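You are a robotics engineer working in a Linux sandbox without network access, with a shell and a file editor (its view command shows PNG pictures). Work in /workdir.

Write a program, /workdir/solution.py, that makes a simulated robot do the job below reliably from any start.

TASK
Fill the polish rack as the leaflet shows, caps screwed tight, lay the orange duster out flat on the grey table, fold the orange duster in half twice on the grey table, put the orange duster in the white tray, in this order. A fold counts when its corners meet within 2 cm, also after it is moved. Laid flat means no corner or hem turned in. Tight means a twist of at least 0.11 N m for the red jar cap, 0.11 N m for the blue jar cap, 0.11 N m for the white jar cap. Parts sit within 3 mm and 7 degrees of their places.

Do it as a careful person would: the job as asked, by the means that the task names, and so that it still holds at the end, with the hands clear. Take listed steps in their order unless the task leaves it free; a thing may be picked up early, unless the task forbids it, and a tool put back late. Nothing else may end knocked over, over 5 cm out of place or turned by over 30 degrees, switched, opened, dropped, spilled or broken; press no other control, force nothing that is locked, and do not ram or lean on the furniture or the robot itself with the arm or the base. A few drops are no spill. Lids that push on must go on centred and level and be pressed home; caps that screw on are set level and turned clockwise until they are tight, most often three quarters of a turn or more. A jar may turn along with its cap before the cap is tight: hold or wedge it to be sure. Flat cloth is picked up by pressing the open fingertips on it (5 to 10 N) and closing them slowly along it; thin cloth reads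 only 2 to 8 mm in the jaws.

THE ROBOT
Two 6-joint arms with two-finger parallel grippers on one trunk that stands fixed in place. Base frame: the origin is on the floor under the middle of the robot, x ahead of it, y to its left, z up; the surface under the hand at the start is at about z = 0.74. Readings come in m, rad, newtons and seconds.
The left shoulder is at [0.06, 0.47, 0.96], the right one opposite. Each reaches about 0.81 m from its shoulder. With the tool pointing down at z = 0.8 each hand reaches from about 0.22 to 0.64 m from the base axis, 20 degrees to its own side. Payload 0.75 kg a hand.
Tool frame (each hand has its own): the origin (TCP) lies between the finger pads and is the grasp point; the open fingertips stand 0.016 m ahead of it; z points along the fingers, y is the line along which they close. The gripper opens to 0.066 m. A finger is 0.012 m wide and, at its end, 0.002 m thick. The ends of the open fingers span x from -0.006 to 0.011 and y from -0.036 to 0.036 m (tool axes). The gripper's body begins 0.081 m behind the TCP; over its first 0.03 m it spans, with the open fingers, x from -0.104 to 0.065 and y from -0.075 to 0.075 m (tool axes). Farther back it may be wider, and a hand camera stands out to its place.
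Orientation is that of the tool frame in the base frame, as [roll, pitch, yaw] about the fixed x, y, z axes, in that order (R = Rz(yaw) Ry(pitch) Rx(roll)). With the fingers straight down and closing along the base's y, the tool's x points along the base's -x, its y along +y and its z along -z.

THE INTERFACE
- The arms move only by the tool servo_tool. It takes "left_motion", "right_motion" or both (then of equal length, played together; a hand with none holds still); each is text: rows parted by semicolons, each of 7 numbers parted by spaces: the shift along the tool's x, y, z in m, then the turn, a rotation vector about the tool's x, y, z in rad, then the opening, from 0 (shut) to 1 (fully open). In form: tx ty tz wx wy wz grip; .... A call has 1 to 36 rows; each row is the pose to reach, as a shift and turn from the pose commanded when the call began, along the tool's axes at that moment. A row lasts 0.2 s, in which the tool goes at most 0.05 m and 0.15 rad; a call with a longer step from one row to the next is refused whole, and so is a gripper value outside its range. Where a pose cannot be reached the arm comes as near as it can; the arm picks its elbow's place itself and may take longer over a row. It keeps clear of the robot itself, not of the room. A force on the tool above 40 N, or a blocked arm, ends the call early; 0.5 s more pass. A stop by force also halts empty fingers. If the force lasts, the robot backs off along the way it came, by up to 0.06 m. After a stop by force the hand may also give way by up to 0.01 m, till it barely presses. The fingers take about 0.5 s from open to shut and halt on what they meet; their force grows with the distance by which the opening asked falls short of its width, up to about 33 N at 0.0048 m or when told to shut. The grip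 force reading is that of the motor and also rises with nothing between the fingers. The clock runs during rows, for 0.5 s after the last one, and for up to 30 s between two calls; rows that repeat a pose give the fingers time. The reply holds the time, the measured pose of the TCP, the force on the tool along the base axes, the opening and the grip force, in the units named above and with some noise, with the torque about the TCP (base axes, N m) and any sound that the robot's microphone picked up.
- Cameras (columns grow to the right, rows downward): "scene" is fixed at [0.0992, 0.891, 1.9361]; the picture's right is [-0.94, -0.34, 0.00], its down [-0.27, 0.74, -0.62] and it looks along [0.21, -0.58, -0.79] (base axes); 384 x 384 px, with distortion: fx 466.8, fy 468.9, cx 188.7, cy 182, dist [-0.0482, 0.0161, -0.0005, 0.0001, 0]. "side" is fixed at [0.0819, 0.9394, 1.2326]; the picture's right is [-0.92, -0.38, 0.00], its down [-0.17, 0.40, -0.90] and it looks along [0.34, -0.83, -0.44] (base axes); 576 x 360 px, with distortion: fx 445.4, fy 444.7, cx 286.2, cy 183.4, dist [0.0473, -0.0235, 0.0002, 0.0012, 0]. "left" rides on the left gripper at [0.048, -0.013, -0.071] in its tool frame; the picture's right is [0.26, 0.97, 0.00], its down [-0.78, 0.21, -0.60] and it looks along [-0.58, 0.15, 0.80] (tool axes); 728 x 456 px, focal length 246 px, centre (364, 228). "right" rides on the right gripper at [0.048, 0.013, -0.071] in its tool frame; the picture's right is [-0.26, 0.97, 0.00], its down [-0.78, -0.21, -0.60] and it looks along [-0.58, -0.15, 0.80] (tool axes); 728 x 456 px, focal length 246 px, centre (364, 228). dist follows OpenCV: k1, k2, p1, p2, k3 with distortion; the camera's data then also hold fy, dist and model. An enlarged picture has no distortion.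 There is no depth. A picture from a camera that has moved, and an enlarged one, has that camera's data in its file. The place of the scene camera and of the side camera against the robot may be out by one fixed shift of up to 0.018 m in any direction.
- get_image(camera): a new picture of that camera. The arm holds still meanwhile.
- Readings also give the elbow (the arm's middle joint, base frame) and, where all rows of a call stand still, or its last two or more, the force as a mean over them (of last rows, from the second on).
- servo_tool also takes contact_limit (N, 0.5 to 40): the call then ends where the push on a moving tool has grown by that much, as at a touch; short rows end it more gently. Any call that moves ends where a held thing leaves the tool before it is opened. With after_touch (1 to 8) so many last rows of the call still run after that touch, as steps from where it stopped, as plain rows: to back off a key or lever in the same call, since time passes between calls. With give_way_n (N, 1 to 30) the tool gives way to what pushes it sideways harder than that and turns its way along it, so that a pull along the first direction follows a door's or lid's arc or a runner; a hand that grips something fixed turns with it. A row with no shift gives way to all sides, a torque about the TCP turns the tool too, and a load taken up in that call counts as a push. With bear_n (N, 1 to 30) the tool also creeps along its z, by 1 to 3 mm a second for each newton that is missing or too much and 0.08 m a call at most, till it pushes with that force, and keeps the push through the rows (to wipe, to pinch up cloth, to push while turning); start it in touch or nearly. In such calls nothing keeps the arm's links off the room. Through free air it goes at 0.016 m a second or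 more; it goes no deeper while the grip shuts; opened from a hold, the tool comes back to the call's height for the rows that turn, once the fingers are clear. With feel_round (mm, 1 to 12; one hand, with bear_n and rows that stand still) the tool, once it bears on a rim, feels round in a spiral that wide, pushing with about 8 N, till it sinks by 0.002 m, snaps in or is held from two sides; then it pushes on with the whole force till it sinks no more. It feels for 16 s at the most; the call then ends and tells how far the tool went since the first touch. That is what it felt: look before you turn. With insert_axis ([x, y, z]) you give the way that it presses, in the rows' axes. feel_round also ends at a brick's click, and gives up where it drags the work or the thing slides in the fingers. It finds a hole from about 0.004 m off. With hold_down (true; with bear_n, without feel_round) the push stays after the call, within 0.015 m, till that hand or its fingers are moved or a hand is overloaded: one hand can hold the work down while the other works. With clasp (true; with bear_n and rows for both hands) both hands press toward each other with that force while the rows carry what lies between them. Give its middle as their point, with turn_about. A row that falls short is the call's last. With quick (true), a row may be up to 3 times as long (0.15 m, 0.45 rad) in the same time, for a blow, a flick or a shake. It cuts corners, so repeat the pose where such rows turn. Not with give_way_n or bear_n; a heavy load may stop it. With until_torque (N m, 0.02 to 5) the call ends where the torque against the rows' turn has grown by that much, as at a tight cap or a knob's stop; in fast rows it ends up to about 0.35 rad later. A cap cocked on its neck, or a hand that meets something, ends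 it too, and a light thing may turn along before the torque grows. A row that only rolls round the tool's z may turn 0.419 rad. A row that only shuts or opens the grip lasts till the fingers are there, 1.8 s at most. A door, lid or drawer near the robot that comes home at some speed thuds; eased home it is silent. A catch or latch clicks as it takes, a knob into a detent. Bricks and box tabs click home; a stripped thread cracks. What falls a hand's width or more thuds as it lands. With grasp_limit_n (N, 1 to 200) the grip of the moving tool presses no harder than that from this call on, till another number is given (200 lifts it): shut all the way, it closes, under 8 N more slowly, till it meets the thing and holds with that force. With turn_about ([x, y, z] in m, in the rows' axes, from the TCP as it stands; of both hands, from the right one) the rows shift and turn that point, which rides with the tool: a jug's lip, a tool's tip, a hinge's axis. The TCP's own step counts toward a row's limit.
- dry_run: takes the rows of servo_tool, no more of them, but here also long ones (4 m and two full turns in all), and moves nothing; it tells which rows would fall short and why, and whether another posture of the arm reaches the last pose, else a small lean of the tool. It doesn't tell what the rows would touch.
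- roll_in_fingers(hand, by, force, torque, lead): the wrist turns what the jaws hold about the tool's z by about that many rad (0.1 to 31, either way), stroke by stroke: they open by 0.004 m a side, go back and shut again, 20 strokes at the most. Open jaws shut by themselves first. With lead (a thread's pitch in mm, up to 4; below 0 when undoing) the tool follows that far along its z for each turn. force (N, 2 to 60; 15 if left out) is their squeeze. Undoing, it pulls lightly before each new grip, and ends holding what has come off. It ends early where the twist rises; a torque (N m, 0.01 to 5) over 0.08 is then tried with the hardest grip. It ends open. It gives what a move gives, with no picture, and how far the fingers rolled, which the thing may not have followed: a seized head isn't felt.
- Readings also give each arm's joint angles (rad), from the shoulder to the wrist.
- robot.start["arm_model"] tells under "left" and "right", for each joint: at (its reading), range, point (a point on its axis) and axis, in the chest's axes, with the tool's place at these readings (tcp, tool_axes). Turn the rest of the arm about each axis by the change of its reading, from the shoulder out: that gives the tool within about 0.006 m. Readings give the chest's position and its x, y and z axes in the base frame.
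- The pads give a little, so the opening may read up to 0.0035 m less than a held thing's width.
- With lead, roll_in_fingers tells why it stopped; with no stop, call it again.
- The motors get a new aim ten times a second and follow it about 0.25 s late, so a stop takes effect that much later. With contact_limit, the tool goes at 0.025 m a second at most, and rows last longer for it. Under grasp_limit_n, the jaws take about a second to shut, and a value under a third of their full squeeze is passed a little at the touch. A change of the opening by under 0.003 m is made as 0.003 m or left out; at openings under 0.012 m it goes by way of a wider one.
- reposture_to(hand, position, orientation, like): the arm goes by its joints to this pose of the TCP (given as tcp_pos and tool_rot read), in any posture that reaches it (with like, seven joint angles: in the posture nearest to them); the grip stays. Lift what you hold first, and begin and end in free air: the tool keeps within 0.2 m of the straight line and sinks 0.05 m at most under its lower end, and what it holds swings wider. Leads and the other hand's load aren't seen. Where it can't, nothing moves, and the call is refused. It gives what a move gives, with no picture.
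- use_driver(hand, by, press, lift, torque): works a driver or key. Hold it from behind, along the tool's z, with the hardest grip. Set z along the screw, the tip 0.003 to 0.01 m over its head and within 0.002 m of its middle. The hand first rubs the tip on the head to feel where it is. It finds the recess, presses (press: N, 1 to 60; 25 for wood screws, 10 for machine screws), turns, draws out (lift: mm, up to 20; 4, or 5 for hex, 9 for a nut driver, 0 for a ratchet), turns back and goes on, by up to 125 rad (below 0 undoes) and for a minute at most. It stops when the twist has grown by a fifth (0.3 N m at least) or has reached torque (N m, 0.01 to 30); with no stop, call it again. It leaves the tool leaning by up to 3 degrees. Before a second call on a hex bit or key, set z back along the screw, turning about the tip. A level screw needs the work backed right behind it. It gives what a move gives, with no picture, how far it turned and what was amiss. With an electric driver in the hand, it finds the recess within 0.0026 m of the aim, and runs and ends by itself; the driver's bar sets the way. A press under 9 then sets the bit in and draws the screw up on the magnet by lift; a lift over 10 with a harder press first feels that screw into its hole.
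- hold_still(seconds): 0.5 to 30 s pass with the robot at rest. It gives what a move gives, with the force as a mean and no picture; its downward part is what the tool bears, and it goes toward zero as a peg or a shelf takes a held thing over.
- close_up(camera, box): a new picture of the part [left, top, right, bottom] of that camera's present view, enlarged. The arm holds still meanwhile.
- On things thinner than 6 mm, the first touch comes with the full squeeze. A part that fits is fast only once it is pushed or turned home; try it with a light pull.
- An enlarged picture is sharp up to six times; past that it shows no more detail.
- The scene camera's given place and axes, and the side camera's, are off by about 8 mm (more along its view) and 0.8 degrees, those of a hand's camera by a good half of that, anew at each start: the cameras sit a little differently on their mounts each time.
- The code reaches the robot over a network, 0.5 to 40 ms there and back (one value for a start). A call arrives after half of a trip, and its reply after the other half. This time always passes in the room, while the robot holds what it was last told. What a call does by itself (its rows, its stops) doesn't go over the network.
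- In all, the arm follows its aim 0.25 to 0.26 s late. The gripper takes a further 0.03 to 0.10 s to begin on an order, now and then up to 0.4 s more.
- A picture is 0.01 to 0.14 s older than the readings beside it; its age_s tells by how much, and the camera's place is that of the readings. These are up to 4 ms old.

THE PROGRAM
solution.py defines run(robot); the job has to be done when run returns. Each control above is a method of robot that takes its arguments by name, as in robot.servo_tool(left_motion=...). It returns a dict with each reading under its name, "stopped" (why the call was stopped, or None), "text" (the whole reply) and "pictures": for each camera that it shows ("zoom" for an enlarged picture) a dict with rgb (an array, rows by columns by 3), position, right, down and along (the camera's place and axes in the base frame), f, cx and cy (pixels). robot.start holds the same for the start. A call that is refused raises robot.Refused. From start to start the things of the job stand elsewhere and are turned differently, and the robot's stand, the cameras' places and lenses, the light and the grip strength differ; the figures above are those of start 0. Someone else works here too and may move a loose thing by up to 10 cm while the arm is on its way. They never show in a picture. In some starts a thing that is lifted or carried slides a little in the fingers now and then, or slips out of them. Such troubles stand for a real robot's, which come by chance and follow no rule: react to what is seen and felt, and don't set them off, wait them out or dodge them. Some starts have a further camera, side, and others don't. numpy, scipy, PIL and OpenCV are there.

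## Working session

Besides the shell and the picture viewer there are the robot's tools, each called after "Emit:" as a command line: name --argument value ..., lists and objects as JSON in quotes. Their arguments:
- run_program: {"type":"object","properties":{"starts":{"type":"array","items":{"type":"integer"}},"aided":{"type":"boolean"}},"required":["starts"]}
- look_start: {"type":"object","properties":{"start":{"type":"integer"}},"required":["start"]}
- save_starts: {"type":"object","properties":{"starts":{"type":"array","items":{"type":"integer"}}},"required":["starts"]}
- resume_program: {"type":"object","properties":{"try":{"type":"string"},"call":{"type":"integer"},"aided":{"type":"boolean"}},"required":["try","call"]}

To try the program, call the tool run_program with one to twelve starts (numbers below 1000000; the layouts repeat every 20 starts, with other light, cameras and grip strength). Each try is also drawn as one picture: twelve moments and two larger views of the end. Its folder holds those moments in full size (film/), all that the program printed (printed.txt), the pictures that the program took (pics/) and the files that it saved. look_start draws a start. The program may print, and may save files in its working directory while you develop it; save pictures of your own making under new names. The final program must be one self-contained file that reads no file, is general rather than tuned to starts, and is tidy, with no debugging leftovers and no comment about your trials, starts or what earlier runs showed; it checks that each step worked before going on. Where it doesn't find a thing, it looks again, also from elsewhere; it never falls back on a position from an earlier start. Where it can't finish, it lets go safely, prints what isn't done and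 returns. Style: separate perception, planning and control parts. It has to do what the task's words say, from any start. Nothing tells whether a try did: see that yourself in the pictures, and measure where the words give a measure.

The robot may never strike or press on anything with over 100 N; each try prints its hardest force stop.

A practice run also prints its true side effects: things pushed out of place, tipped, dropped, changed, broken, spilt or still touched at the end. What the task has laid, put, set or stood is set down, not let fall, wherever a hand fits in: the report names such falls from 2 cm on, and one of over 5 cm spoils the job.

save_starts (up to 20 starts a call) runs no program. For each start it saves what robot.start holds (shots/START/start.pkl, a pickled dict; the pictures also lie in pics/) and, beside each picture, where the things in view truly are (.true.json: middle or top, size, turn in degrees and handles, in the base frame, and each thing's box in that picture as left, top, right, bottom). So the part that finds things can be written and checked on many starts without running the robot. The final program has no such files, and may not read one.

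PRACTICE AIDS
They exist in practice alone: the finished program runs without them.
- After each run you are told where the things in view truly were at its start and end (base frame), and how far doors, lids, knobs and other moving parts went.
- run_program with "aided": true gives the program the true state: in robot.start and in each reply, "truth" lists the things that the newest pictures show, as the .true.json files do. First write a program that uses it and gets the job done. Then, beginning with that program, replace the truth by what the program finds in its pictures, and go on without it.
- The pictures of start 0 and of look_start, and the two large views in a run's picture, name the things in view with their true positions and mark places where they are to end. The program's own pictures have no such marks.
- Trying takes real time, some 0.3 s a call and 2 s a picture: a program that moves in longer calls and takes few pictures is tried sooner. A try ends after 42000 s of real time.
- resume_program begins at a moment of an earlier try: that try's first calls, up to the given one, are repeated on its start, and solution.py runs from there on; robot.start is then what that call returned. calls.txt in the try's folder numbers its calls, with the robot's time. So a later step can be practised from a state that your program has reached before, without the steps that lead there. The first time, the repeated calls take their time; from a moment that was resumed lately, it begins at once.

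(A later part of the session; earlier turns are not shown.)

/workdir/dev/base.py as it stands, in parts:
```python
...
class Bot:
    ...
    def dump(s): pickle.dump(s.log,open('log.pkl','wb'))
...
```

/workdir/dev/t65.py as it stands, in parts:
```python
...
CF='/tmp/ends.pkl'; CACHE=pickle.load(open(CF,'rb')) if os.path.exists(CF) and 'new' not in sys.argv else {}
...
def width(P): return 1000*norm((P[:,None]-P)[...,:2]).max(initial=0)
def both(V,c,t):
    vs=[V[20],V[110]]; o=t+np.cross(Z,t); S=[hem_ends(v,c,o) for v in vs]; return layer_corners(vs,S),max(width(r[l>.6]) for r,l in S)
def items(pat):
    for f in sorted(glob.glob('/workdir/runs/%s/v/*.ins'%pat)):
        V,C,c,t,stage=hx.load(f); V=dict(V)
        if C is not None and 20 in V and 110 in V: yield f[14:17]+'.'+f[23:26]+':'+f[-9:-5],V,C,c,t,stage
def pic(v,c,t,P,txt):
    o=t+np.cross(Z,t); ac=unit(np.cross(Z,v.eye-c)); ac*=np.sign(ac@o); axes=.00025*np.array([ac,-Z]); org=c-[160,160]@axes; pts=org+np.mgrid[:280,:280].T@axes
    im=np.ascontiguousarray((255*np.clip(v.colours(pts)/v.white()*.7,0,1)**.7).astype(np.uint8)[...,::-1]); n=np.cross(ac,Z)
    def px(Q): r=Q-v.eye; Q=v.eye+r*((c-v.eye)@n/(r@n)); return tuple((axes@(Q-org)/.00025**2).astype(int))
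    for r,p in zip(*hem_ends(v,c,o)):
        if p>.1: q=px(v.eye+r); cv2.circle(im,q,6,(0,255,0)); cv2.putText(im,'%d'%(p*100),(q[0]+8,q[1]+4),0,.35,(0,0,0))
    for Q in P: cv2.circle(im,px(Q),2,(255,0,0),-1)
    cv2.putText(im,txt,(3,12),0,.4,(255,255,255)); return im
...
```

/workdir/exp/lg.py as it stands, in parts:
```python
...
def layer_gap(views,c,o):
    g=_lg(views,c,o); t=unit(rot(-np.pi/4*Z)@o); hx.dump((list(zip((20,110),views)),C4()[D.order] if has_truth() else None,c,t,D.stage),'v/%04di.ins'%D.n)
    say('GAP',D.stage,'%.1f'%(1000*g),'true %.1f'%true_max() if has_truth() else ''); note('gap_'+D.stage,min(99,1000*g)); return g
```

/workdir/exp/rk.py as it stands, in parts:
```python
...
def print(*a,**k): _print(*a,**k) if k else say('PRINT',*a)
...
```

```bash
cd /workdir && cat src/g_corners.py src/i_ways.py; cat exp/r6.py
```

```text
def edge_support(field, angle, *stretches):
    """How well an edge runs from each pixel at an angle, anticlockwise from the right, in the weakest of some stretches."""
    way, supports = np.array([np.cos(angle), -np.sin(angle)]), []
    agreement = field @ line_vectors(way[None])[0].astype(np.float32)
    for near, far in stretches:
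        line = 20 + np.linspace(near, far, 24)[:, None] * way
        columns, rows = np.maximum(1 - np.abs(line.T[..., None] - np.arange(41)), 0)
        supports.append(cv2.filter2D(agreement, -1, rows.T @ columns / len(line)))
    return np.min(supports, axis=0)


def band_ends(colours, seen):
    """The right ends of hems in a picture of 0.25 mm pixels, and how likely each is to be real.

    A hem shows as a band, more strongly coloured than the cloth's faces, whose lower edge meets its end at an angle.
    """
    shades = np.log(cv2.GaussianBlur(colours, (0, 0), 0.8) + 0.05)
    slopes = cv2.Sobel(shades, -1, 1, 0) + 1j * cv2.Sobel(shades, -1, 0, 1)
    power = (np.abs(slopes) ** 2).mean(axis=2)
    lines = 2 * (slopes ** 2).mean(axis=2) / (power + cv2.dilate(power, np.ones((3, 3))) + 0.013)
    field = np.dstack([lines.real, lines.imag]).astype(np.float32)
    ends = {a: edge_support(field, np.radians(a), (2.5, 6), (6, 10), (8, 13)) - ((a - 92) / 90) ** 2 for a in range(60, 131, 10)}
    lower = {b: edge_support(field, np.radians(b), (3, 9), (9, 17)) + 0.1 for b in range(140, 231, 10)}
    angles = [(a, b) for a in ends for b in lower if 70 <= b - a <= 120]
    fits = np.array([0.8 * np.minimum(ends[a], lower[b]) + 0.1 * (ends[a] + lower[b]) for a, b in angles])
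    fit = fits.max(axis=0) * cv2.erode(seen.astype(np.uint8), np.ones((21, 21)), borderValue=0)
    found = []
    for row, column in zip(*np.nonzero((fit == cv2.dilate(fit, np.ones((9, 9)))) & (fit > 0.35))):
        a, b = np.radians(angles[fits[:, row, column].argmax()])
        axes = np.array([[np.cos(b), -np.sin(b)], [np.cos(a), -np.sin(a)]])
        band, above, below, beyond = (pixels(shades, np.mgrid[u:u + length, v:v + height].T @ axes + [column + 0.5, row + 0.5]).mean(axis=(0, 1))
                                      for u, length, v, height in ((4, 18, 4, 8), (4, 16, 19, 4), (2, 14, -6, 4), (-6, 4, 3, 9)))
        evidence = 10 * fit[row, column] + (12 * band - 2 * above - 5 * beyond) @ [1, 0, -1] + 1.3 * np.tanh((band - below).sum()) - 16.5
        if evidence > -3 and orangeness(np.exp(band) - 0.05, 1) > 0:
            found.append([*([column, row] + 8 * axes[1]), 1 / (1 + np.exp(-evidence))])
    found = np.reshape(found, (-1, 3))
    return found[:, :2], found[:, 2]


def hem_ends(view, corner, outward):
    """The lines of sight to the ends of the hems that face the camera at a corner of the folded duster, and their likelihoods."""
    across = unit(np.cross(Z, view.eye - corner))
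    axes = 0.00025 * np.array([across * np.sign(across @ outward), -Z])
    origin = corner - [160, 160] @ axes
    points = origin + np.mgrid[:280, :280].T @ axes
    places, likelihoods = band_ends((view.colours(points) / view.white()).astype(np.float32), view.sees(points))
    return origin + places @ axes - view.eye, likelihoods


def layer_corners(views, sights):
    """The points at which lines of sight from two views meet, four at the most; one view may be a little too high or low."""
    (rays_a, likely_a), (rays_b, likely_b), (eye_a, eye_b) = *sights, (view.eye for view in views)
    crossing = np.cross(rays_a[:, None], rays_b)[..., 2:]
    on_a = eye_a + rays_a[:, None] * np.cross(eye_b - eye_a, rays_b)[:, 2:] / crossing
    on_b = eye_b + rays_b * np.cross(eye_b - eye_a, rays_a)[:, None, 2:] / crossing
    best = 0.0, np.zeros((0, 3))
    for offset in np.arange(-0.005, 0.0051, 0.0005):
        merits = np.sqrt(np.outer(likely_a, likely_b)) / (1 + (((on_a - on_b)[..., 2] - offset) / 0.0015) ** 4)
        pairs = sorted(zip(*linear_sum_assignment(merits, maximize=True)), key=lambda pair: -merits[pair])[:4]
        total = sum(merits[pair] for pair in pairs) - (offset / 0.008) ** 2
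        if total > best[0]:
            best = total, np.reshape([on_a[pair] for pair in pairs if merits[pair] > 0.2], (-1, 3))
    return best[1]


def layer_gap(views, corner, outward):
    """The greatest level distance between the corners of the folded duster's layers.

    It is infinite unless all four corners show, three of them in both views. What only one view shows counts with a margin.
    """
    sights = [hem_ends(view, corner, outward) for view in views]
    corners, clear = layer_corners(views, sights), [rays[likelihoods > 0.6] for rays, likelihoods in sights]
    if len(corners) < 3 or max(map(len, [corners, *clear])) < 4:
        return np.inf
    groups = [corners] + [rays * (1 if len(corners) == 4 else 1.1) for rays in clear]
    return max(norm((points[:, None] - points)[..., :2]).max(initial=0) for points in groups)


# The pinch for the first fold is askew, which leaves the upper half a little to the left, as the second fold needs it.
RIDGE_WIDTH, RIDGE_SKEW = 0.046, 0.17
# The pinch for the second fold is this far from the far hem.
END_WIDTH, END_INSET = 0.054, 0.05
PINCH_WIDTH = 0.042
SCOOP_TILT = 0.75
# The hands' way when they lay the duster down, as distance to go and height: its lower hem is dragged out first.
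DRAW = [(0.275, 0.235), (0.235, 0.215), (0.19, 0.19), (0.15, 0.15), (0.11, 0.11), (0.075, 0.075), (0.04, 0.04), (0.0, 0.016)]
# The same for the duster that hangs from its middle line, with the hands' lean.
DRAW_DOUBLED = [(0.2, 0.146, 0.21), (0.16, 0.124, 0.32), (0.11, 0.096, 0.42), (0.07, 0.071, 0.56), (0.035, 0.043, 0.7), (0.0, 0.016, 0.7)]
# The way of the folded duster's crease over the tray, as distance before the tray's middle and height.
TOW = [(0.14, 0.08), (0.09, 0.085), (0.05, 0.085), (0.015, 0.075), (-0.018, 0.055), (-0.051, 0.024)]


def line_legs(front, starts):
    """Lifts the duster in one hand, then lays it down in a line that runs away from the robot."""
    (arm, start), = starts.items()
    tip, yaw = tip_of(start), yaw_of(start)

    def over(x, z):
        place = front + [x + 0.01, arm.sense * (0.08 - 0.55 * x), z]
        return place, easy_yaw(arm, yaw, place), UPRIGHT

    return [{arm: [(at_height(tip, TABLE + z), easy_yaw(arm, yaw, tip), UPRIGHT) for z in (0.2, 0.38)] + [over(0.03, 0.38)]},
            {arm: [over(*step) for step in ((0.05, 0.3), (0.1, 0.22), (0.15, 0.14), (0.21, 0.07), (0.26, 0.035))]}]


def hem_legs(front, length, offset, starts):
    """Lifts the duster by a hem and draws the hands `length` apart, then lays it down toward the robot.

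    The hands are `offset` to the left of the hem's middle.
    """
    left, right = map(tip_of, starts.values())
    span, middle = left - right, (left + right) / 2
    turn, height = wrap(np.pi / 2 - bearing(span)), 0.29 if abs(offset) < 0.01 else 0.33

    def waypoint(arm, centre, share=1.0, landing=0.0):
        yaw, toward = yaw_of(starts[arm]), arm.sense * heading(bearing(span) + share * turn)
        twist = wrap(np.pi / 2 - yaw - turn, np.pi) + 0.2 * arm.sense
        gap = norm(span) + min(1, 3 * share) * max(0, length - norm(span))
        lean = (0.35 * share + 4 * max(0, 0.21 - gap)) * toward + landing * (0.65 * heading(0.2 * arm.sense) - 0.35 * toward)
        return centre - gap / 2 * toward, yaw + share * turn + (share + landing) / 2 * twist, lean

    end = front + [0.014, offset, 0]
    run = min(within_reach(arm, waypoint(arm, end + [0.3, 0, height])[0])[0] for arm in starts) - end[0]
    rise = end + [run, 0, height] - middle
    lift = [(middle + rise * [share ** 2, share ** 2, np.sin(share * np.pi / 2)], share) for share in np.arange(1, 8) / 7]
    draw = [(end + [x * run / 0.3, 0, z], 1, min(1, 1.15 - 4 * x)) for x, z in DRAW]
    return [{arm: [waypoint(arm, *step) for step in leg] for arm in starts} for leg in (lift, draw)]


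def ridge_legs(end, starts):
    """Lifts the duster by its middle line, then lays both halves down with that line at `end`."""
    left, right = map(tip_of, starts.values())

    def waypoint(arm, x, z, lean):
        yaw = yaw_of(starts[arm])
        return end + [x, -arm.sense * norm(left - right) / 2, z], yaw + wrap(np.pi / 2 - yaw, np.pi), lean * X + 0.3 * arm.sense * Y

    return [{arm: [(at_height(tip_of(start), TABLE + z), yaw_of(start), lean_of(start)) for z in (0.03, 0.11, 0.15)]
             + [waypoint(arm, 0.2, 0.16, 0.21)] for arm, start in starts.items()},
            {arm: [waypoint(arm, *step) for step in DRAW_DOUBLED] for arm in starts}]


def end_legs(way, back, corner, onward, starts):
    """Lifts the end of the duster that lies along `way` and draws it `back`, then takes it over to the other end's corner."""
    (arm, start), = starts.items()
    tip, yaw, lean = tip_of(start), yaw_of(start), lean_of(start)
    end = at_height(corner + (END_INSET + 0.004) * np.cross(Z, onward) - 0.048 * onward, TABLE + 0.022)
    turn = wrap(bearing(onward) - bearing(way))

    def waypoint(share):
        rise = 0.1 * (np.sin(np.pi * share) if share < 0.5 else 2 * np.sqrt(share * (1 - share)))
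        return (1 - share) * (tip - back) + share * end + rise * Z, yaw + share * turn, (1 - share) * lean - share * 0.6 * onward

    return [{arm: [(tip + step, yaw, lean) for step in (0.04 * Z, 0.065 * Z - 0.4 * back, 0.08 * Z - back + 0.03 * way)]},
            {arm: [waypoint(share) for share in (0.3, 0.45, 0.6, 0.7, 0.8, 0.9, 0.96)]}, {arm: [waypoint(1)]}]


def shove_legs(turn, end, starts):
    """Turns the fingertips where they press, while they begin to slide to a point."""
    (arm, start), = starts.items()
    tip, yaw = at_height(tip_of(start), end[2]), yaw_of(start)
    return [{arm: [(tip + share ** 2 * (end - tip), yaw + turn * min(1, 1.8 * share), UPRIGHT) for share in np.arange(1, 8) / 7]}]


def tow_legs(tray, trail, starts):
    """Lifts the folded duster's crease and draws it over the tray's left wall, so that the duster never hangs."""
    (arm, start), = starts.items()
    tip, yaw = at_height(tip_of(start), TABLE), yaw_of(start)
    back = square_to(tray, Y)
    lane, turn = at_height(tray[:3, 3] - 0.01 * np.cross(Z, back), TABLE), wrap(bearing(back) - bearing(trail))
    return [{arm: [(tip + 0.04 * Z, yaw, SCOOP_TILT * trail)]
             + [(lane + y * back + z * Z, yaw + turn, SCOOP_TILT * back) for y, z in TOW if y < (tip - lane) @ back]}]


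def hem_pinches(arms, spread, boxes):
    """Pairs of places on the crumpled duster that the hands can pinch, the best first.

    Each comes as the hands' options, how far apart to draw them, and how far left of the hem's middle they then are.
    """
    found = []
    for (merit, handles, length), sense in itertools.product(spread.handle_pairs()[:8], (1, -1)):
        span = sense * (handles[0][0] - handles[1][0])
        turn, own = abs(wrap(np.pi / 2 - bearing(span))), dict(zip(arms, handles[::sense]))
        tips = {arm: inner - PINCH_WIDTH / 2 * inward for arm, (inner, inward, _) in own.items()}
        with contextlib.suppress(Setback):
            if turn < 1.8:
                options = {arm: pinch_stances(arm, *own[arm], PINCH_WIDTH, boxes + fences(arm, tips), (0, 0.15)) for arm in arms}
                cost = sum(min(cost for cost, _ in stances) for stances in options.values())
                offset = 0 if length else sense * max(0, 0.225 - norm(span)) / 2
                found.append((merit * np.exp(-0.2 * cost - 0.08 * turn), options, length, offset))
    return [plan[1:] for plan in sorted(found, key=lambda plan: -plan[0])]


# whole job; the cloth sequence again and again with random settings of the first fold
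exec(open('/workdir/exp/lg.py').read())
SOFT=float(globals().get('SOFT',110)); MINUTES=SOFT+10
rng=np.random.default_rng(start_no()+5); ROLL=TWIST=SLANT=SPAN=0
_ck=checkpoint
def checkpoint(n,w):
    if n.startswith(('flat','part')): _ck(n,w)
_rl=ridge_legs
def ridge_legs(end,starts):
    legs=_rl(end,starts)
    for a in starts:
        f=lambda p,y,l:(p+(-SLANT*(p[0]-end[0])-a.sense*SPAN)*Y,y+TWIST,l)
        legs[0][a][-1]=f(*legs[0][a][-1]); legs[1][a]=[f(*q) for q in legs[1][a]]
    return legs
_pn=DusterWork.pinch
def pinch(w,g,width,depth,thickest,roll=0.): return _pn(w,g,width,depth,thickest,roll+ROLL if roll else 0.)
DusterWork.pinch=pinch
_rh=DusterWork.ridge_hold
def ridge_hold(w,sp):
    global RIDGE_SKEW,RIDGE_WIDTH,ROLL,TWIST,SLANT,SPAN
    RIDGE_WIDTH,RIDGE_SKEW=[(.046,.17),(.052,.19)][rng.integers(2)]; TWIST=rng.choice([0,.25]); SLANT=rng.choice([0,.25]); SPAN=rng.choice([0,.003])
    note('par',[RIDGE_WIDTH*1000,TWIST,SLANT,SPAN*1000]); h=_rh(w,sp)
    if sp.is_flat() and not h: say('NOHOLD',D.rec['par'])
    return h
DusterWork.ridge_hold=ridge_hold
def again(w):
    for attempt in range(40):
        hold=w.spread_out(attempt>0); say('par',np.round(D.rec['par'],3).tolist())
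        try:
            stack=w.fold_twice(w.fold_once(hold))
            if true_max()>24: D.rec['shove']=D.rec['f2']; raise Setback('skip')
            stack=w.bring_beside_tray(stack); w.corner_gap(stack,.35)
            if true_max()>20.5: raise Setback('table gate')
            w.corner_gap(w.put_away(stack),.45); say('DONE',offs()); flush('done')
        except Setback as e: say('FAIL',D.stage,e); flush(e); w.let_go()
        if time.time()-D.t0>60*SOFT: return True
DusterWork.fold_and_put_away=again
_pb=DusterWork.put_back
def put_back(w):
    global MINUTES
    MINUTES+=30; D.stage='back'; _pb(w)
DusterWork.put_back=put_back
def main(robot):
    begin(robot)
    try: job(robot)
    except Cap: say('cap')
```

```bash
cd /workdir && cat dev/t65.py; cat dev/hx.py 2>/dev/null | head -50; cat exp/lg.py; ls -la runs/126_start632/v/*.ins | head -3; ls runs/12[0-5]*/v/*.ins 2>/dev/null | wc -l
```

```text
"""corner gate against the truth: t65.py RUNGLOB [condition for pictures]"""
import sys,glob,pickle,os; sys.path.insert(0,'/workdir/dev')
import hx; hx.source(globals())
np.set_printoptions(precision=1,suppress=True,linewidth=200)
CF='/tmp/ends.pkl'; CACHE=pickle.load(open(CF,'rb')) if os.path.exists(CF) and 'new' not in sys.argv else {}
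_he=hem_ends
def hem_ends(v,c,o):
    k=tuple(v.eye.round(6))
    if k not in CACHE: CACHE[k]=_he(v,c,o)
    return CACHE[k]
def width(P): return 1000*norm((P[:,None]-P)[...,:2]).max(initial=0)
def both(V,c,t):
    vs=[V[20],V[110]]; o=t+np.cross(Z,t); S=[hem_ends(v,c,o) for v in vs]; return layer_corners(vs,S),max(width(r[l>.6]) for r,l in S)
def items(pat):
    for f in sorted(glob.glob('/workdir/runs/%s/v/*.ins'%pat)):
        V,C,c,t,stage=hx.load(f); V=dict(V)
        if C is not None and 20 in V and 110 in V: yield f[14:17]+'.'+f[23:26]+':'+f[-9:-5],V,C,c,t,stage
def pic(v,c,t,P,txt):
    o=t+np.cross(Z,t); ac=unit(np.cross(Z,v.eye-c)); ac*=np.sign(ac@o); axes=.00025*np.array([ac,-Z]); org=c-[160,160]@axes; pts=org+np.mgrid[:280,:280].T@axes
    im=np.ascontiguousarray((255*np.clip(v.colours(pts)/v.white()*.7,0,1)**.7).astype(np.uint8)[...,::-1]); n=np.cross(ac,Z)
    def px(Q): r=Q-v.eye; Q=v.eye+r*((c-v.eye)@n/(r@n)); return tuple((axes@(Q-org)/.00025**2).astype(int))
    for r,p in zip(*hem_ends(v,c,o)):
        if p>.1: q=px(v.eye+r); cv2.circle(im,q,6,(0,255,0)); cv2.putText(im,'%d'%(p*100),(q[0]+8,q[1]+4),0,.35,(0,0,0))
    for Q in P: cv2.circle(im,px(Q),2,(255,0,0),-1)
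    cv2.putText(im,txt,(3,12),0,.4,(255,255,255)); return im
if __name__=='__main__':
    rows=[]; ims=[]
    for name,V,C,c,t,stage in items(sys.argv[1]):
        P,w=both(V,c,t); n=len(P); true=width(C); est=max(width(P),w); rows.append((stage,n,true,est,name))
        if len(sys.argv)>2 and sys.argv[2]!='new' and eval(sys.argv[2]): ims+=[pic(V[20],c,t,P,'%s %.0f/%.0f n%d'%(name,true,est,n)),pic(V[110],c,t,P,stage)]
    pickle.dump(CACHE,open(CF,'wb'))
    for st in('shove','tow'):
        for n in range(5):
            r=[x for x in rows if x[0]==st and x[1]==n]
            if r: print(st,n,len(r),' '.join('%.0f:%+.1f%s'%(x[2],x[3]-x[2],'(%s)'%x[4] if abs(x[3]-x[2])>2 and min(x[2:4])<21 else '') for x in sorted(r,key=lambda x:x[2]) if min(x[2:4])<23))
    if ims:
        print(len(ims)//2); ims=ims[-18:]
        while len(ims)%6: ims.append(ims[0]*0)
        cv2.imwrite('/workdir/view/m.png',np.vstack([np.hstack(ims[i:i+6]) for i in range(0,len(ims),6)]))
# pickling of objects whose classes live in the concatenated source
import pickle,glob,io,numpy as np
G={}
def _get(k): return G[k]
def rebind(w):
    for p,q in zip(w.parts,G['leaflet_parts']()): p.form=q.form
    return w
def _new(name): c=G[name]; return c.__new__(c)
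class P(pickle.Pickler):
    def reducer_override(s,o):
        c=type(o)
        for k in ('JAR','CAP','BLOCK','RACK','DISH','TRAY'):
            if o is G.get(k): return _get,(k,)
        if G.get(c.__name__) is c and c.__module__==G['__name__']:
            d={k:v for k,v in o.__dict__.items() if k!='robot'}
            if c.__name__=='View': d['rgb']=d['rgb'].astype(np.float16)
            return _new,(c.__name__,),d,None,None,_set
        return NotImplemented
def _set(o,d):
    if 'rgb' in d: d['rgb']=d['rgb'].astype(np.float32)
    o.__dict__.update(d)
def dump(o,f): P(open(f,'wb')).dump(o)
def load(f): return pickle.load(open(glob.glob(f)[0],'rb'))
def source(g):
    global G
    exec(compile(''.join(open(f).read() for f in sorted(glob.glob('/workdir/src/*.py'))),'src','exec'),g); G=g
    np.set_printoptions(precision=2,suppress=True,linewidth=220)
# compact logging of the whole job
import json
def start_no():
    import re; return int(re.search(r'start(\d+)',os.getcwd()).group(1))
_print=print
def print(*a,**k): _print(*a,**k) if k else say('PRINT',*a)
def I(x): return np.round(np.asarray(x)*1000).astype(int).tolist()
def fl(F): return '%s y%.0f'%(mm(F[:2,3]),dg(bearing(F[:3,0])))
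def describe(T): return 'y%.0f l%.0f>%.0f'%(dg(yaw_of(T)),dg(norm(lean_of(T))),dg(bearing(T[:3,2])))
def C4(): return np.array(D.truth['orange duster']['own_corners'])
def ordered(C): c=C.mean(0); return C[[np.argmax((C-c)@d) for d in ([1,1,0],[1,-1,0],[-1,1,0],[-1,-1,0])]]
_Spread=Spread.__init__
def _init(s,views,*a,**k): _Spread(s,views,*a,**k); D.views=views
Spread.__init__=_init
for kv in globals().get('P','').split(','):
    if kv: globals()[kv.split('=')[0]]=float(kv.split('=')[1])
D.order=None; D.stage='spread'; D.rec={}
def has_truth(): return 'orange duster' in D.truth
def label():
    C=C4(); o=np.argsort(-C[:,1]); L=sorted(o[:2],key=lambda i:C[i,2]); R=sorted(o[2:],key=lambda i:C[i,2]); return [L[0],L[1],R[1],R[0]]
def label_flat():
    C=C4(); c=C.mean(0); return [int(np.argmax((C-c)@d)) for d in ([-1,1,0],[1,1,0],[1,-1,0],[-1,-1,0])]
def true_max(): C=C4(); return 1000*norm((C[:,None]-C)[...,:2]).max()
def offs():
    C=C4()[D.order]; d=C-C[0]; t=D.truth['orange duster']; r=unit((C.mean(0)-t['centre'])*[1,1,0]); out=rot(np.pi/4*Z)@r; side=rot(-np.pi/4*Z)@r
    return 'out',I(d@out)[1:],'side',I(d@side)[1:],'z',I(d[1:,2]),'MAX',round(true_max())
def note(key,value): D.rec[key]=value
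def note_truth(key):
    if has_truth(): note(key,dict(n=D.n,C=C4()[D.order].tolist(),centre=list(D.truth['orange duster']['centre'])))
def _sv(sp,w,*a,**k):
    hx.dump((D.views,C4() if has_truth() else None,w,D.stage,D.order,a),'v/%04ds.spr'%D.n); c=sp.centre; h={'spread':.2,'f1':.16}.get(D.stage,.11)
    chart_png(D.views,sp,c[:2]-h,c[:2]+h,sp.outline[0,2]); r=(D.stage,'a%.2f'%(sp.area/SIDE**2))
    if D.stage=='spread':
        if has_truth(): D.order=label_flat(); note_truth('flat')
        return r+((I(sp.spans()),) if sp.area>.93*SIDE**2 else ())
    if not has_truth(): return r+(I(sp.spans()),)
    note_truth(D.stage)
    if D.stage=='f1': C=C4()[D.order]; return r+('L',I(C[1]-C[0]),'R',I(C[2]-C[3]))
    return r+offs()
watch('survey',lambda *a,**k:_sv(*a,**k),DusterWork)
def stage(name,tag,ck=None):
    f=getattr(DusterWork,name)
    def g(w,*a):
        D.stage=tag
        if ck: w.sp=a[0] if a else None; w.order=D.order; checkpoint('%s%d'%(ck,D.n),w)
        return f(w,*a)
    setattr(DusterWork,name,g)
_say=say
def say(*a):
    if not (a[0] in('checkpoint',) or a[-1] is None): _say(*a)
stage('spread_out','spread','sp'); stage('fold_once','f1','flat'); stage('fold_twice','f2','strip'); stage('bring_beside_tray','shove','stack'); stage('tow','tow','staged')
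def _pin(r,w,G,*a):
    o=[float(mm(x.opening)) for x in G]; note('pinch_'+D.stage,o); note('pose_'+D.stage,[describe(x.tool) for x in G]); return o
watch('pinch',_pin,DusterWork)
watch('slide',lambda r,w,p,f,g:(p.name,I((g-f)[:2,3]),'miss',I((r-g)[:2,3])),DusterWork)
watch('far_left_corner',lambda r,w,e:(note_truth('held'),note('target',[r[0].tolist(),r[1].tolist()]),I(r[0]-e)[:2],round(dg(bearing(r[1]))),float(mm(w.right.opening)))[2:],DusterWork)
watch('make_room',lambda r,w:(I([w.edge,w.mat[1,3]-.145]),'front',I(w.front[:2]),'dish',fl(w.homes[0]),'tray',fl(w.homes[1])),DusterWork)
_oot=DusterWork.open_on_table
def _o(w,aw,*a):
    if D.stage!='spread': note('end_'+D.stage,[(describe(x.tool),I(tip_of(x.tool)-TABLE*Z),float(mm(x.opening))) for x in aw])
    _oot(w,aw,*a)
DusterWork.open_on_table=_o
def seat_line(w,p):
    if not D.truth: return None
    if p.form is not CAP: e=seat_error(p); return p.name[:6],e[0],round(wrap(e[1],90)),e[2]
    t=D.truth[p.name.replace('cap','jar cap')]; j=D.truth[p.pocket+' compound jar']; return p.name[:5],mm(np.subtract(t['centre'],j['centre'])),t['tilt']
_put=RackWork.put_in
def _pi(w,p):
    checkpoint('part%d'%D.n,w); _put(w,p); D.seats=getattr(D,'seats',[])+[seat_line(w,p)]
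    if p is w.parts[-1]: say('SEATS',D.seats)
RackWork.put_in=_pi
class Cap(BaseException): pass
_cl=Body.call
def _capped(s,control,**kw):
    if time.time()-D.t0>60*globals().get('MINUTES',100) and D.stage=='spread' or time.time()-D.t0>60*globals().get('MINUTES',100)+600: raise Cap()
    r=_cl(s,control,**kw)
    for a in s.arms:
        q=r.get(a.side+'_joint angles')
        if q is not None and (np.abs(np.array(q)[JOINTS]-a.joints).max()>.15 or q[5]<.1): say('JOINTS',a.side,q,a.joints)
    return r
Body.call=_capped
def flush(why=''):
    note('why',str(why)); open('rec.txt','a').write(json.dumps(D.rec,default=float)+'\n'); D.rec={}
_lg=layer_gap
def layer_gap(views,c,o):
    g=_lg(views,c,o); t=unit(rot(-np.pi/4*Z)@o); hx.dump((list(zip((20,110),views)),C4()[D.order] if has_truth() else None,c,t,D.stage),'v/%04di.ins'%D.n)
    say('GAP',D.stage,'%.1f'%(1000*g),'true %.1f'%true_max() if has_truth() else ''); note('gap_'+D.stage,min(99,1000*g)); return g
-rw-r--r-- 1 agent agent 4649597 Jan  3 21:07 runs/126_start632/v/0871i.ins
-rw-r--r-- 1 agent agent 4649595 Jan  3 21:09 runs/126_start632/v/0896i.ins
-rw-r--r-- 1 agent agent 4649597 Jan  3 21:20 runs/126_start632/v/1050i.ins
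22
```

```bash
cd /workdir && sed -n 1,110p src/c_views.py; grep -n "def low_vantage" -A22 src/*.py
```

```text
# ======================================================================================
# Perception: pictures and edges
# ======================================================================================

PICTURE = np.array([728, 456])
FOCAL = 246.0
FAINTEST_EDGE = 2.5
# Cross-sections of a finger, from its tip back: tool z, half width, thickness.
FINGER = np.array([[17, 6.5, 3], [-22, 12, 24], [-30, 13, 35], [-40, 14, 42], [-56, 16, 42]]) / 1000


def camera_pose(picture):
    axes = np.column_stack([picture["right"], picture["down"], picture["along"]])
    return pose(Rotation.from_matrix(axes).as_matrix(), picture["position"])


def zoom_box(camera, points, margin):
    """The part of a hand camera's view that holds the points, with a margin round them."""
    local = apply(inv(camera), np.atleast_2d(points))
    depth = np.maximum(local[:, 2:], 0.02)
    where, spread = FOCAL * local[:, :2] / depth, FOCAL * margin * norm(local)[:, None] / depth ** 2
    low, high = (where - spread).min(axis=0), (where + spread).max(axis=0)
    half = np.clip(np.max((high - low) / PICTURE), 1 / 6, 1) * PICTURE / 2
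    middle = np.clip((PICTURE + low + high) / 2, half, PICTURE - half)
    return [int(round(value)) for value in (*(middle - half), *(middle + half))]


def pixels(image, where):
    """Interpolates an image at an array of (column, row) places."""
    flat = (where.reshape(-1, 2) - 0.5).astype(np.float32)
    count = len(flat)
    grid = np.resize(flat, (-(-count // 1024), 1024, 2))
    values = cv2.remap(image, grid, None, cv2.INTER_LINEAR, borderMode=cv2.BORDER_CONSTANT)
    return values.reshape(-1, *image.shape[2:])[:count].reshape(*where.shape[:-1], *image.shape[2:])


def pinhole(camera, points, focal=FOCAL, centre=PICTURE / 2):
    local = apply(inv(camera), points)
    return local[..., :2] / np.maximum(local[..., 2:], 1e-3) * focal + centre


def clear_of_fingers(mount, opening, focal=FOCAL, centre=PICTURE / 2):
    """A mask of the pixels that the fingers leave clear."""
    clear = np.zeros(PICTURE[::-1], np.uint8)
    clear[2:-2, 2:-2] = 1
    for side in (-1, 1):
        sections = [[[x, side * (opening / 2 + y), z] for x in (-half, half) for y in (-0.0007, thick)]
                    for z, half, thick in FINGER]
        sections.append([[x, side * (opening / 2 + y), -0.06] for x in (0.02, 0.03) for y in (0, 0.05)])
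        for a, b in zip(sections, sections[1:]):
            corners = np.clip(pinhole(mount, a + b, focal, centre), -2e4, 2e4)
            cv2.fillConvexPoly(clear, cv2.convexHull(corners.astype(np.int32)), 0)
    return clear


def line_field(colours, blur):
    """How clearly each pixel lies on an edge, as a vector at twice the angle of the edge's normal."""
    shades = np.log(cv2.GaussianBlur(colours, (0, 0), blur / 2) + 0.08).astype(np.float32)
    slopes = (cv2.Sobel(shades, -1, 1, 0) + 1j * cv2.Sobel(shades, -1, 0, 1)) * blur
    lines = (slopes ** 2).mean(axis=2) / ((np.abs(slopes) ** 2).mean(axis=2) + 0.3)
    return cv2.GaussianBlur(np.dstack([lines.real, lines.imag]).astype(np.float32), (0, 0), blur)


def line_vectors(tangents):
    """What line_field holds at edges that run in these directions."""
    angles = 2 * bearing(tangents.T) + np.pi
    return np.column_stack([np.cos(angles), np.sin(angles)])


class View:
    """A hand camera's picture, with the camera's calibrated pose and the parts that the fingers leave clear."""

    def __init__(self, picture, arm):
        self.rgb = cv2.GaussianBlur(picture["rgb"].astype(np.float32), (0, 0), 0.8)
        self.focal, self.centre = picture["f"], np.array([picture["cx"], picture["cy"]])
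        self.joints, self.opening = arm.joints, arm.opening
        self.aim = inv(arm.reported @ arm.mount) @ camera_pose(picture)
        self.locate(arm)

    def locate(self, arm):
        self.tool = arm.true_tool(self.joints, arm.errors)
        self.camera = self.tool @ arm.true_mount(arm.errors) @ self.aim
        self.clear = clear_of_fingers(inv(self.tool) @ self.camera, self.opening, self.focal, self.centre)

    @property
    def eye(self):
        return self.camera[:3, 3]

    def project(self, points, camera=None):
        return pinhole(self.camera if camera is None else camera, points, self.focal, self.centre)

    def hide(self, points):
        """Marks what lies behind a thing as out of sight."""
        cv2.fillConvexPoly(self.clear, cv2.convexHull(np.clip(self.project(points), -2e4, 2e4).astype(np.int32)), 0)

    def sees(self, points, margin=0.0):
        """Which points are in sight, by a margin in radians."""
        size = 1 + 2 * round(margin * self.focal)
        return pixels(cv2.erode(self.clear, np.ones((size, size))) if margin else self.clear, self.project(points)) > 0

    def colours(self, points):
        return pixels(self.rgb, self.project(points))

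    def white(self):
        """The colour of the grey table, which fills much of the view, in this picture's light."""
        colours = self.rgb[::4, ::4][self.clear[::4, ::4] > 0]
        greys = colours[np.ptp(colours, axis=1) < 0.3 * colours.max(axis=1)]
        if len(greys) < 50:
            return np.full(3, 160.0)
        light = greys.sum(axis=1)
src/i_hands.py:49:def low_vantage(arm, target, azimuth, boxes, lowest=0.4):
src/i_hands.py-50-    """A pose from which the camera looks at a point from one side, from as low as it can; None if there is none."""
src/i_hands.py-51-    eye, in_sight = arm.true_mount(arm.errors)[:3, 3], sight_test(arm)
src/i_hands.py-52-    leans = LEANS[norm(LEANS) < 0.5]
src/i_hands.py-53-    turns = np.vstack([at_tip(Z, azimuth + np.pi + swing, leans)[:, :3, :3] for swing in (0, -0.2, 0.2)])
src/i_hands.py-54-    turns = turns[np.argsort(turns[:, 2, 2], kind="stable")]
src/i_hands.py-55-    for elevation, distance in itertools.product(np.arange(lowest, 0.8, 0.1), (0.21, 0.17, 0.26)):
src/i_hands.py-56-        place = target + distance * (np.cos(elevation) * heading(azimuth) + np.sin(elevation) * Z)
src/i_hands.py-57-        frames = pose(turns, place - turns @ eye)
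src/i_hands.py-58-        for frame in frames[usable(arm, frames, boxes) & arm.reaches(frames) & arm.reaches(shifted(frames, 0.06 * Z))]:
src/i_hands.py-59-            fingers = apply(frame, hand_points(FULL_OPENING))
src/i_hands.py-60-            if (fingers[:, 2].min() > TABLE + 0.02 and clearance(fingers, boxes) > 0.012
src/i_hands.py-61-                    and in_sight(frame, target + rounded_box(0.04, 0.04, 0.025, 0.002)).all()):
src/i_hands.py-62-                return frame
src/i_hands.py-63-    return None
src/i_hands.py-64-
src/i_hands.py-65-
src/i_hands.py-66-def fences(arm, tips):
src/i_hands.py-67-    """As boxes, the space that is nearer to the other hand's fingertips than to this one's."""
src/i_hands.py-68-    spans = [(tip, at_height(tip - tips[arm], 0)) for other, tip in tips.items() if other is not arm]
src/i_hands.py-69-    return [(pose(rot(bearing(span) * Z), at_height(tip, 0)), (norm(span) + 0.012, 2, 2)) for tip, span in spans]
src/i_hands.py-70-
src/i_hands.py-71-
```

```bash
cd /workdir && cat > dev/t90.py <<'EOF'
"""gate outcomes with pictures: t90.py RUNGLOB condition"""
import sys; sys.path.insert(0,'/workdir/dev')
from t65 import *
import t65
rows=[]; ims=[]
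for name,V,C,c,t,stage in items(sys.argv[1]):
    P,w=both(V,c,t); n=len(P); true=width(C); o=t+np.cross(Z,t); g=1000*t65.layer_gap([V[20],V[110]],c,o); rows.append((stage,n,true,g,name))
    if len(sys.argv)>2 and eval(sys.argv[2]):
        d=C-C[0]; print(name,stage,'true %.1f gate %.1f n%d'%(true,g,n),'out',(1000*d@t).round()[1:],'side',(1000*d@np.cross(Z,t)).round()[1:])
        ims+=[pic(V[20],c,t,P,'%s %.0f/%.0f n%d'%(name,true,min(g,99),n)),pic(V[110],c,t,P,stage)]
pickle.dump(CACHE,open(CF,'wb'))
for st in ('shove','tow'):
    r=np.array([x[2:4] for x in rows if x[0]==st]); good=r[:,0]<=20; ok=r[:,1]<19.3
    print(st,len(r),'good',good.sum(),'clearly good',(r[:,0]<18.5).sum(),'accepted',ok.sum(),'false acc',(ok&~good).sum(),'clearly good rejected',(~ok&(r[:,0]<18.5)).sum(),'of which inf',(np.isinf(r[:,1])&(r[:,0]<18.5)).sum())
k=int(sys.argv[3]) if len(sys.argv)>3 else 0
if ims:
    print(len(ims)//2); ims=ims[24*k:24*k+24]
    while len(ims)%6: ims.append(ims[0]*0)
    cv2.imwrite('/workdir/view/m.png',np.vstack([np.hstack(ims[i:i+6]) for i in range(0,len(ims),6)]))
EOF
time python3 dev/t90.py '126*' 'true<18.5 and g>19.3'
```

```text
126.632:0871 shove true 15.1 gate inf n2 out [7. 2. 3.] side [ 3. 11. -4.]
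126.632:1471 shove true 17.0 gate inf n2 out [ 6.  1. -4.] side [ 6. 10. -6.]
126.632:1649 shove true 15.8 gate inf n3 out [10.  6.  3.] side [10. 13. -3.]
126.632:1674 tow true 15.0 gate inf n3 out [ 2.  2. -4.] side [11. 14.  0.]
126.632:2293 shove true 18.4 gate 19.6 n4 out [10.  9.  8.] side [  2.   7. -11.]
126.633:0597 tow true 17.8 gate inf n3 out [  2.  -0. -11.] side [10. 13. -1.]
126.633:1458 shove true 16.6 gate inf n3 out [12.  7.  3.] side [ 9. 15.  2.]
126.634:1212 shove true 17.0 gate inf n3 out [ 9. 11.  2.] side [ 8.  8. -7.]
126.634:1409 shove true 16.6 gate inf n3 out [10.  7.  0.] side [ 8. 12. -3.]
126.636:2149 shove true 18.4 gate inf n3 out [10.  6.  1.] side [ 9. 17. -1.]
126.636:2179 tow true 15.7 gate inf n3 out [ 5.  4. -2.] side [ 8. 14. -0.]
126.637:0570 shove true 17.8 gate inf n3 out [ 8.  5. -5.] side [ 9. 11. -4.]
126.637:1196 shove true 14.3 gate inf n3 out [7. 2. 1.] side [ 9. 11. -3.]
126.637:1636 tow true 18.2 gate 20.1 n3 out [2. 2. 2.] side [  5.   8. -10.]
126.638:0744 shove true 18.4 gate inf n3 out [ 7. -2. -9.] side [ 6. 12. -3.]
126.638:1400 shove true 13.9 gate inf n3 out [ 5.  2. -1.] side [ 9. 12. -1.]
126.639:1911 tow true 17.0 gate inf n3 out [ 2. -5. -5.] side [ 9. 12. -5.]
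126.640:1044 shove true 18.4 gate 19.8 n4 out [ 6.  1. -5.] side [ 7. 13. -4.]
126.640:1236 tow true 18.4 gate inf n2 out [ 3. -1. -7.] side [ 8. 15. -2.]
126.641:1084 shove true 16.6 gate inf n3 out [ 9.  3. -2.] side [ 8. 14. -2.]
126.641:2014 shove true 16.3 gate 35.9 n4 out [11.  6.  5.] side [ 2.  8. -8.]
126.641:2251 shove true 18.0 gate 20.2 n3 out [10.  3. -8.] side [ 8. 15.  6.]
126.644:1260 tow true 16.3 gate inf n3 out [6. 8. 7.] side [ 9. 10. -6.]
126.644:1694 shove true 15.8 gate inf n3 out [ 6.  2. -2.] side [10. 10. -4.]
126.644:2298 shove true 16.6 gate inf n3 out [ 9. 13.  4.] side [ 8. 11. -1.]
126.650:1237 shove true 17.3 gate 19.3 n3 out [8. 4. 3.] side [ 3. 10. -7.]
126.650:1454 shove true 18.4 gate inf n3 out [8. 8. 3.] side [ 8. 10. -8.]
shove 87 good 74 clearly good 58 accepted 42 false acc 1 clearly good rejected 20 of which inf 15
tow 77 good 53 clearly good 40 accepted 40 false acc 1 clearly good rejected 7 of which inf 6
27
real	1m23.420s
user	1m21.252s
sys	0m1.412s
```

View /workdir/view/m.png

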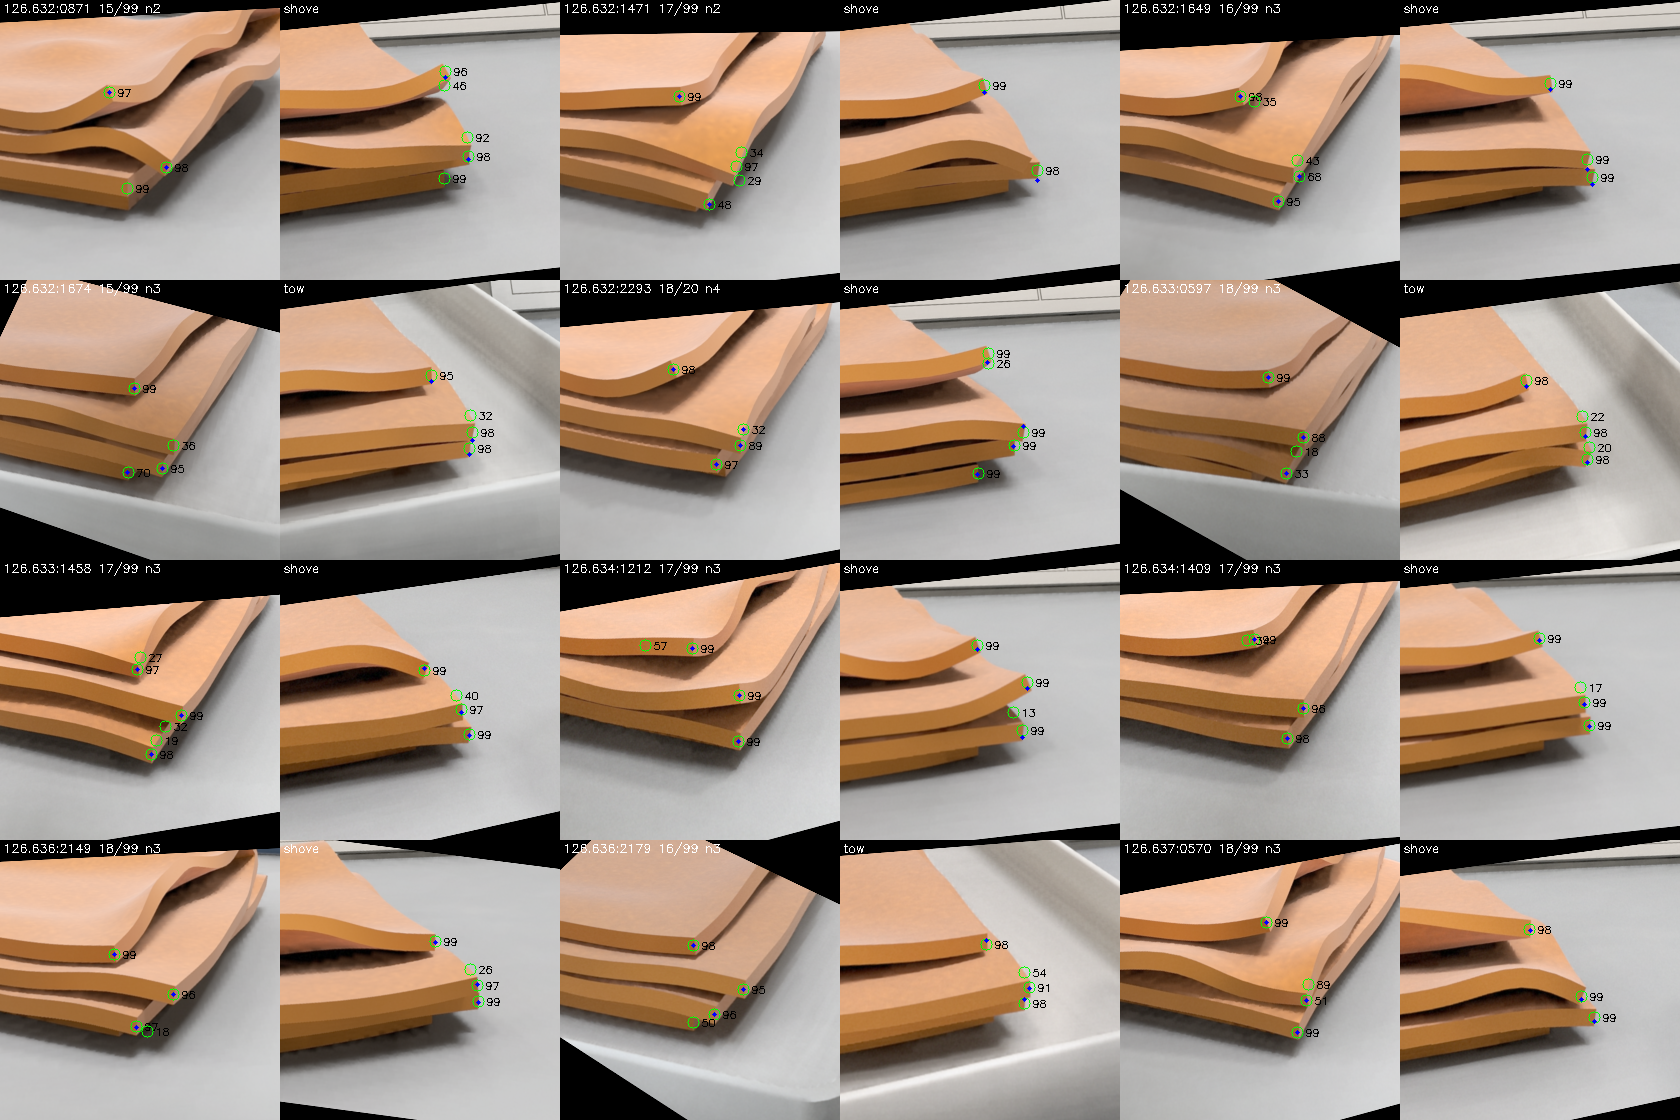

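```bash
cd /workdir && python3 dev/t90.py '126*' 'true<18.5 and g>21' 1 | tail -3; cp view/m.png view/m1.png; python3 dev/t90.py '12*' 'true>20 and (g<19.8 or g>90)'
```

```text
shove 87 good 74 clearly good 58 accepted 42 false acc 1 clearly good rejected 20 of which inf 15
tow 77 good 53 clearly good 40 accepted 40 false acc 1 clearly good rejected 7 of which inf 6
22
126.632:1076 tow true 24.2 gate inf n3 out [ -2.  -3. -20.] side [14. 21. 13.]
126.632:1333 tow true 23.0 gate inf n3 out [ 4. 10. 13.] side [  4.  13. -10.]
126.632:1497 tow true 21.2 gate inf n2 out [ -0.  -8. -21.] side [ 7. 14.  3.]
126.633:2161 tow true 29.4 gate 15.1 n4 out [-24. -15. -22.] side [17. 21. 14.]
126.635:0958 tow true 22.1 gate inf n3 out [ 2. -4. -0.] side [  2.  10. -12.]
126.637:1051 shove true 21.3 gate inf n3 out [11.  8. -7.] side [ 6. 12. -4.]
126.639:0858 shove true 21.5 gate inf n3 out [15.  5. -4.] side [ 4. 21.  5.]
126.639:1212 tow true 20.8 gate inf n3 out [  2.  -9. -14.] side [12. 18. -1.]
126.639:2126 shove true 21.1 gate 17.7 n4 out [ -3.  -6. -19.] side [14. 18.  8.]
126.644:1934 tow true 20.0 gate 19.7 n4 out [ 2. -5. -3.] side [ 7. 11. -9.]
126.644:2138 tow true 21.4 gate inf n3 out [ -4.  -5. -19.] side [17. 20. 10.]
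shove 89 good 76 clearly good 60 accepted 44 false acc 1 clearly good rejected 20 of which inf 15
tow 77 good 53 clearly good 40 accepted 40 false acc 1 clearly good rejected 7 of which inf 6
11
```

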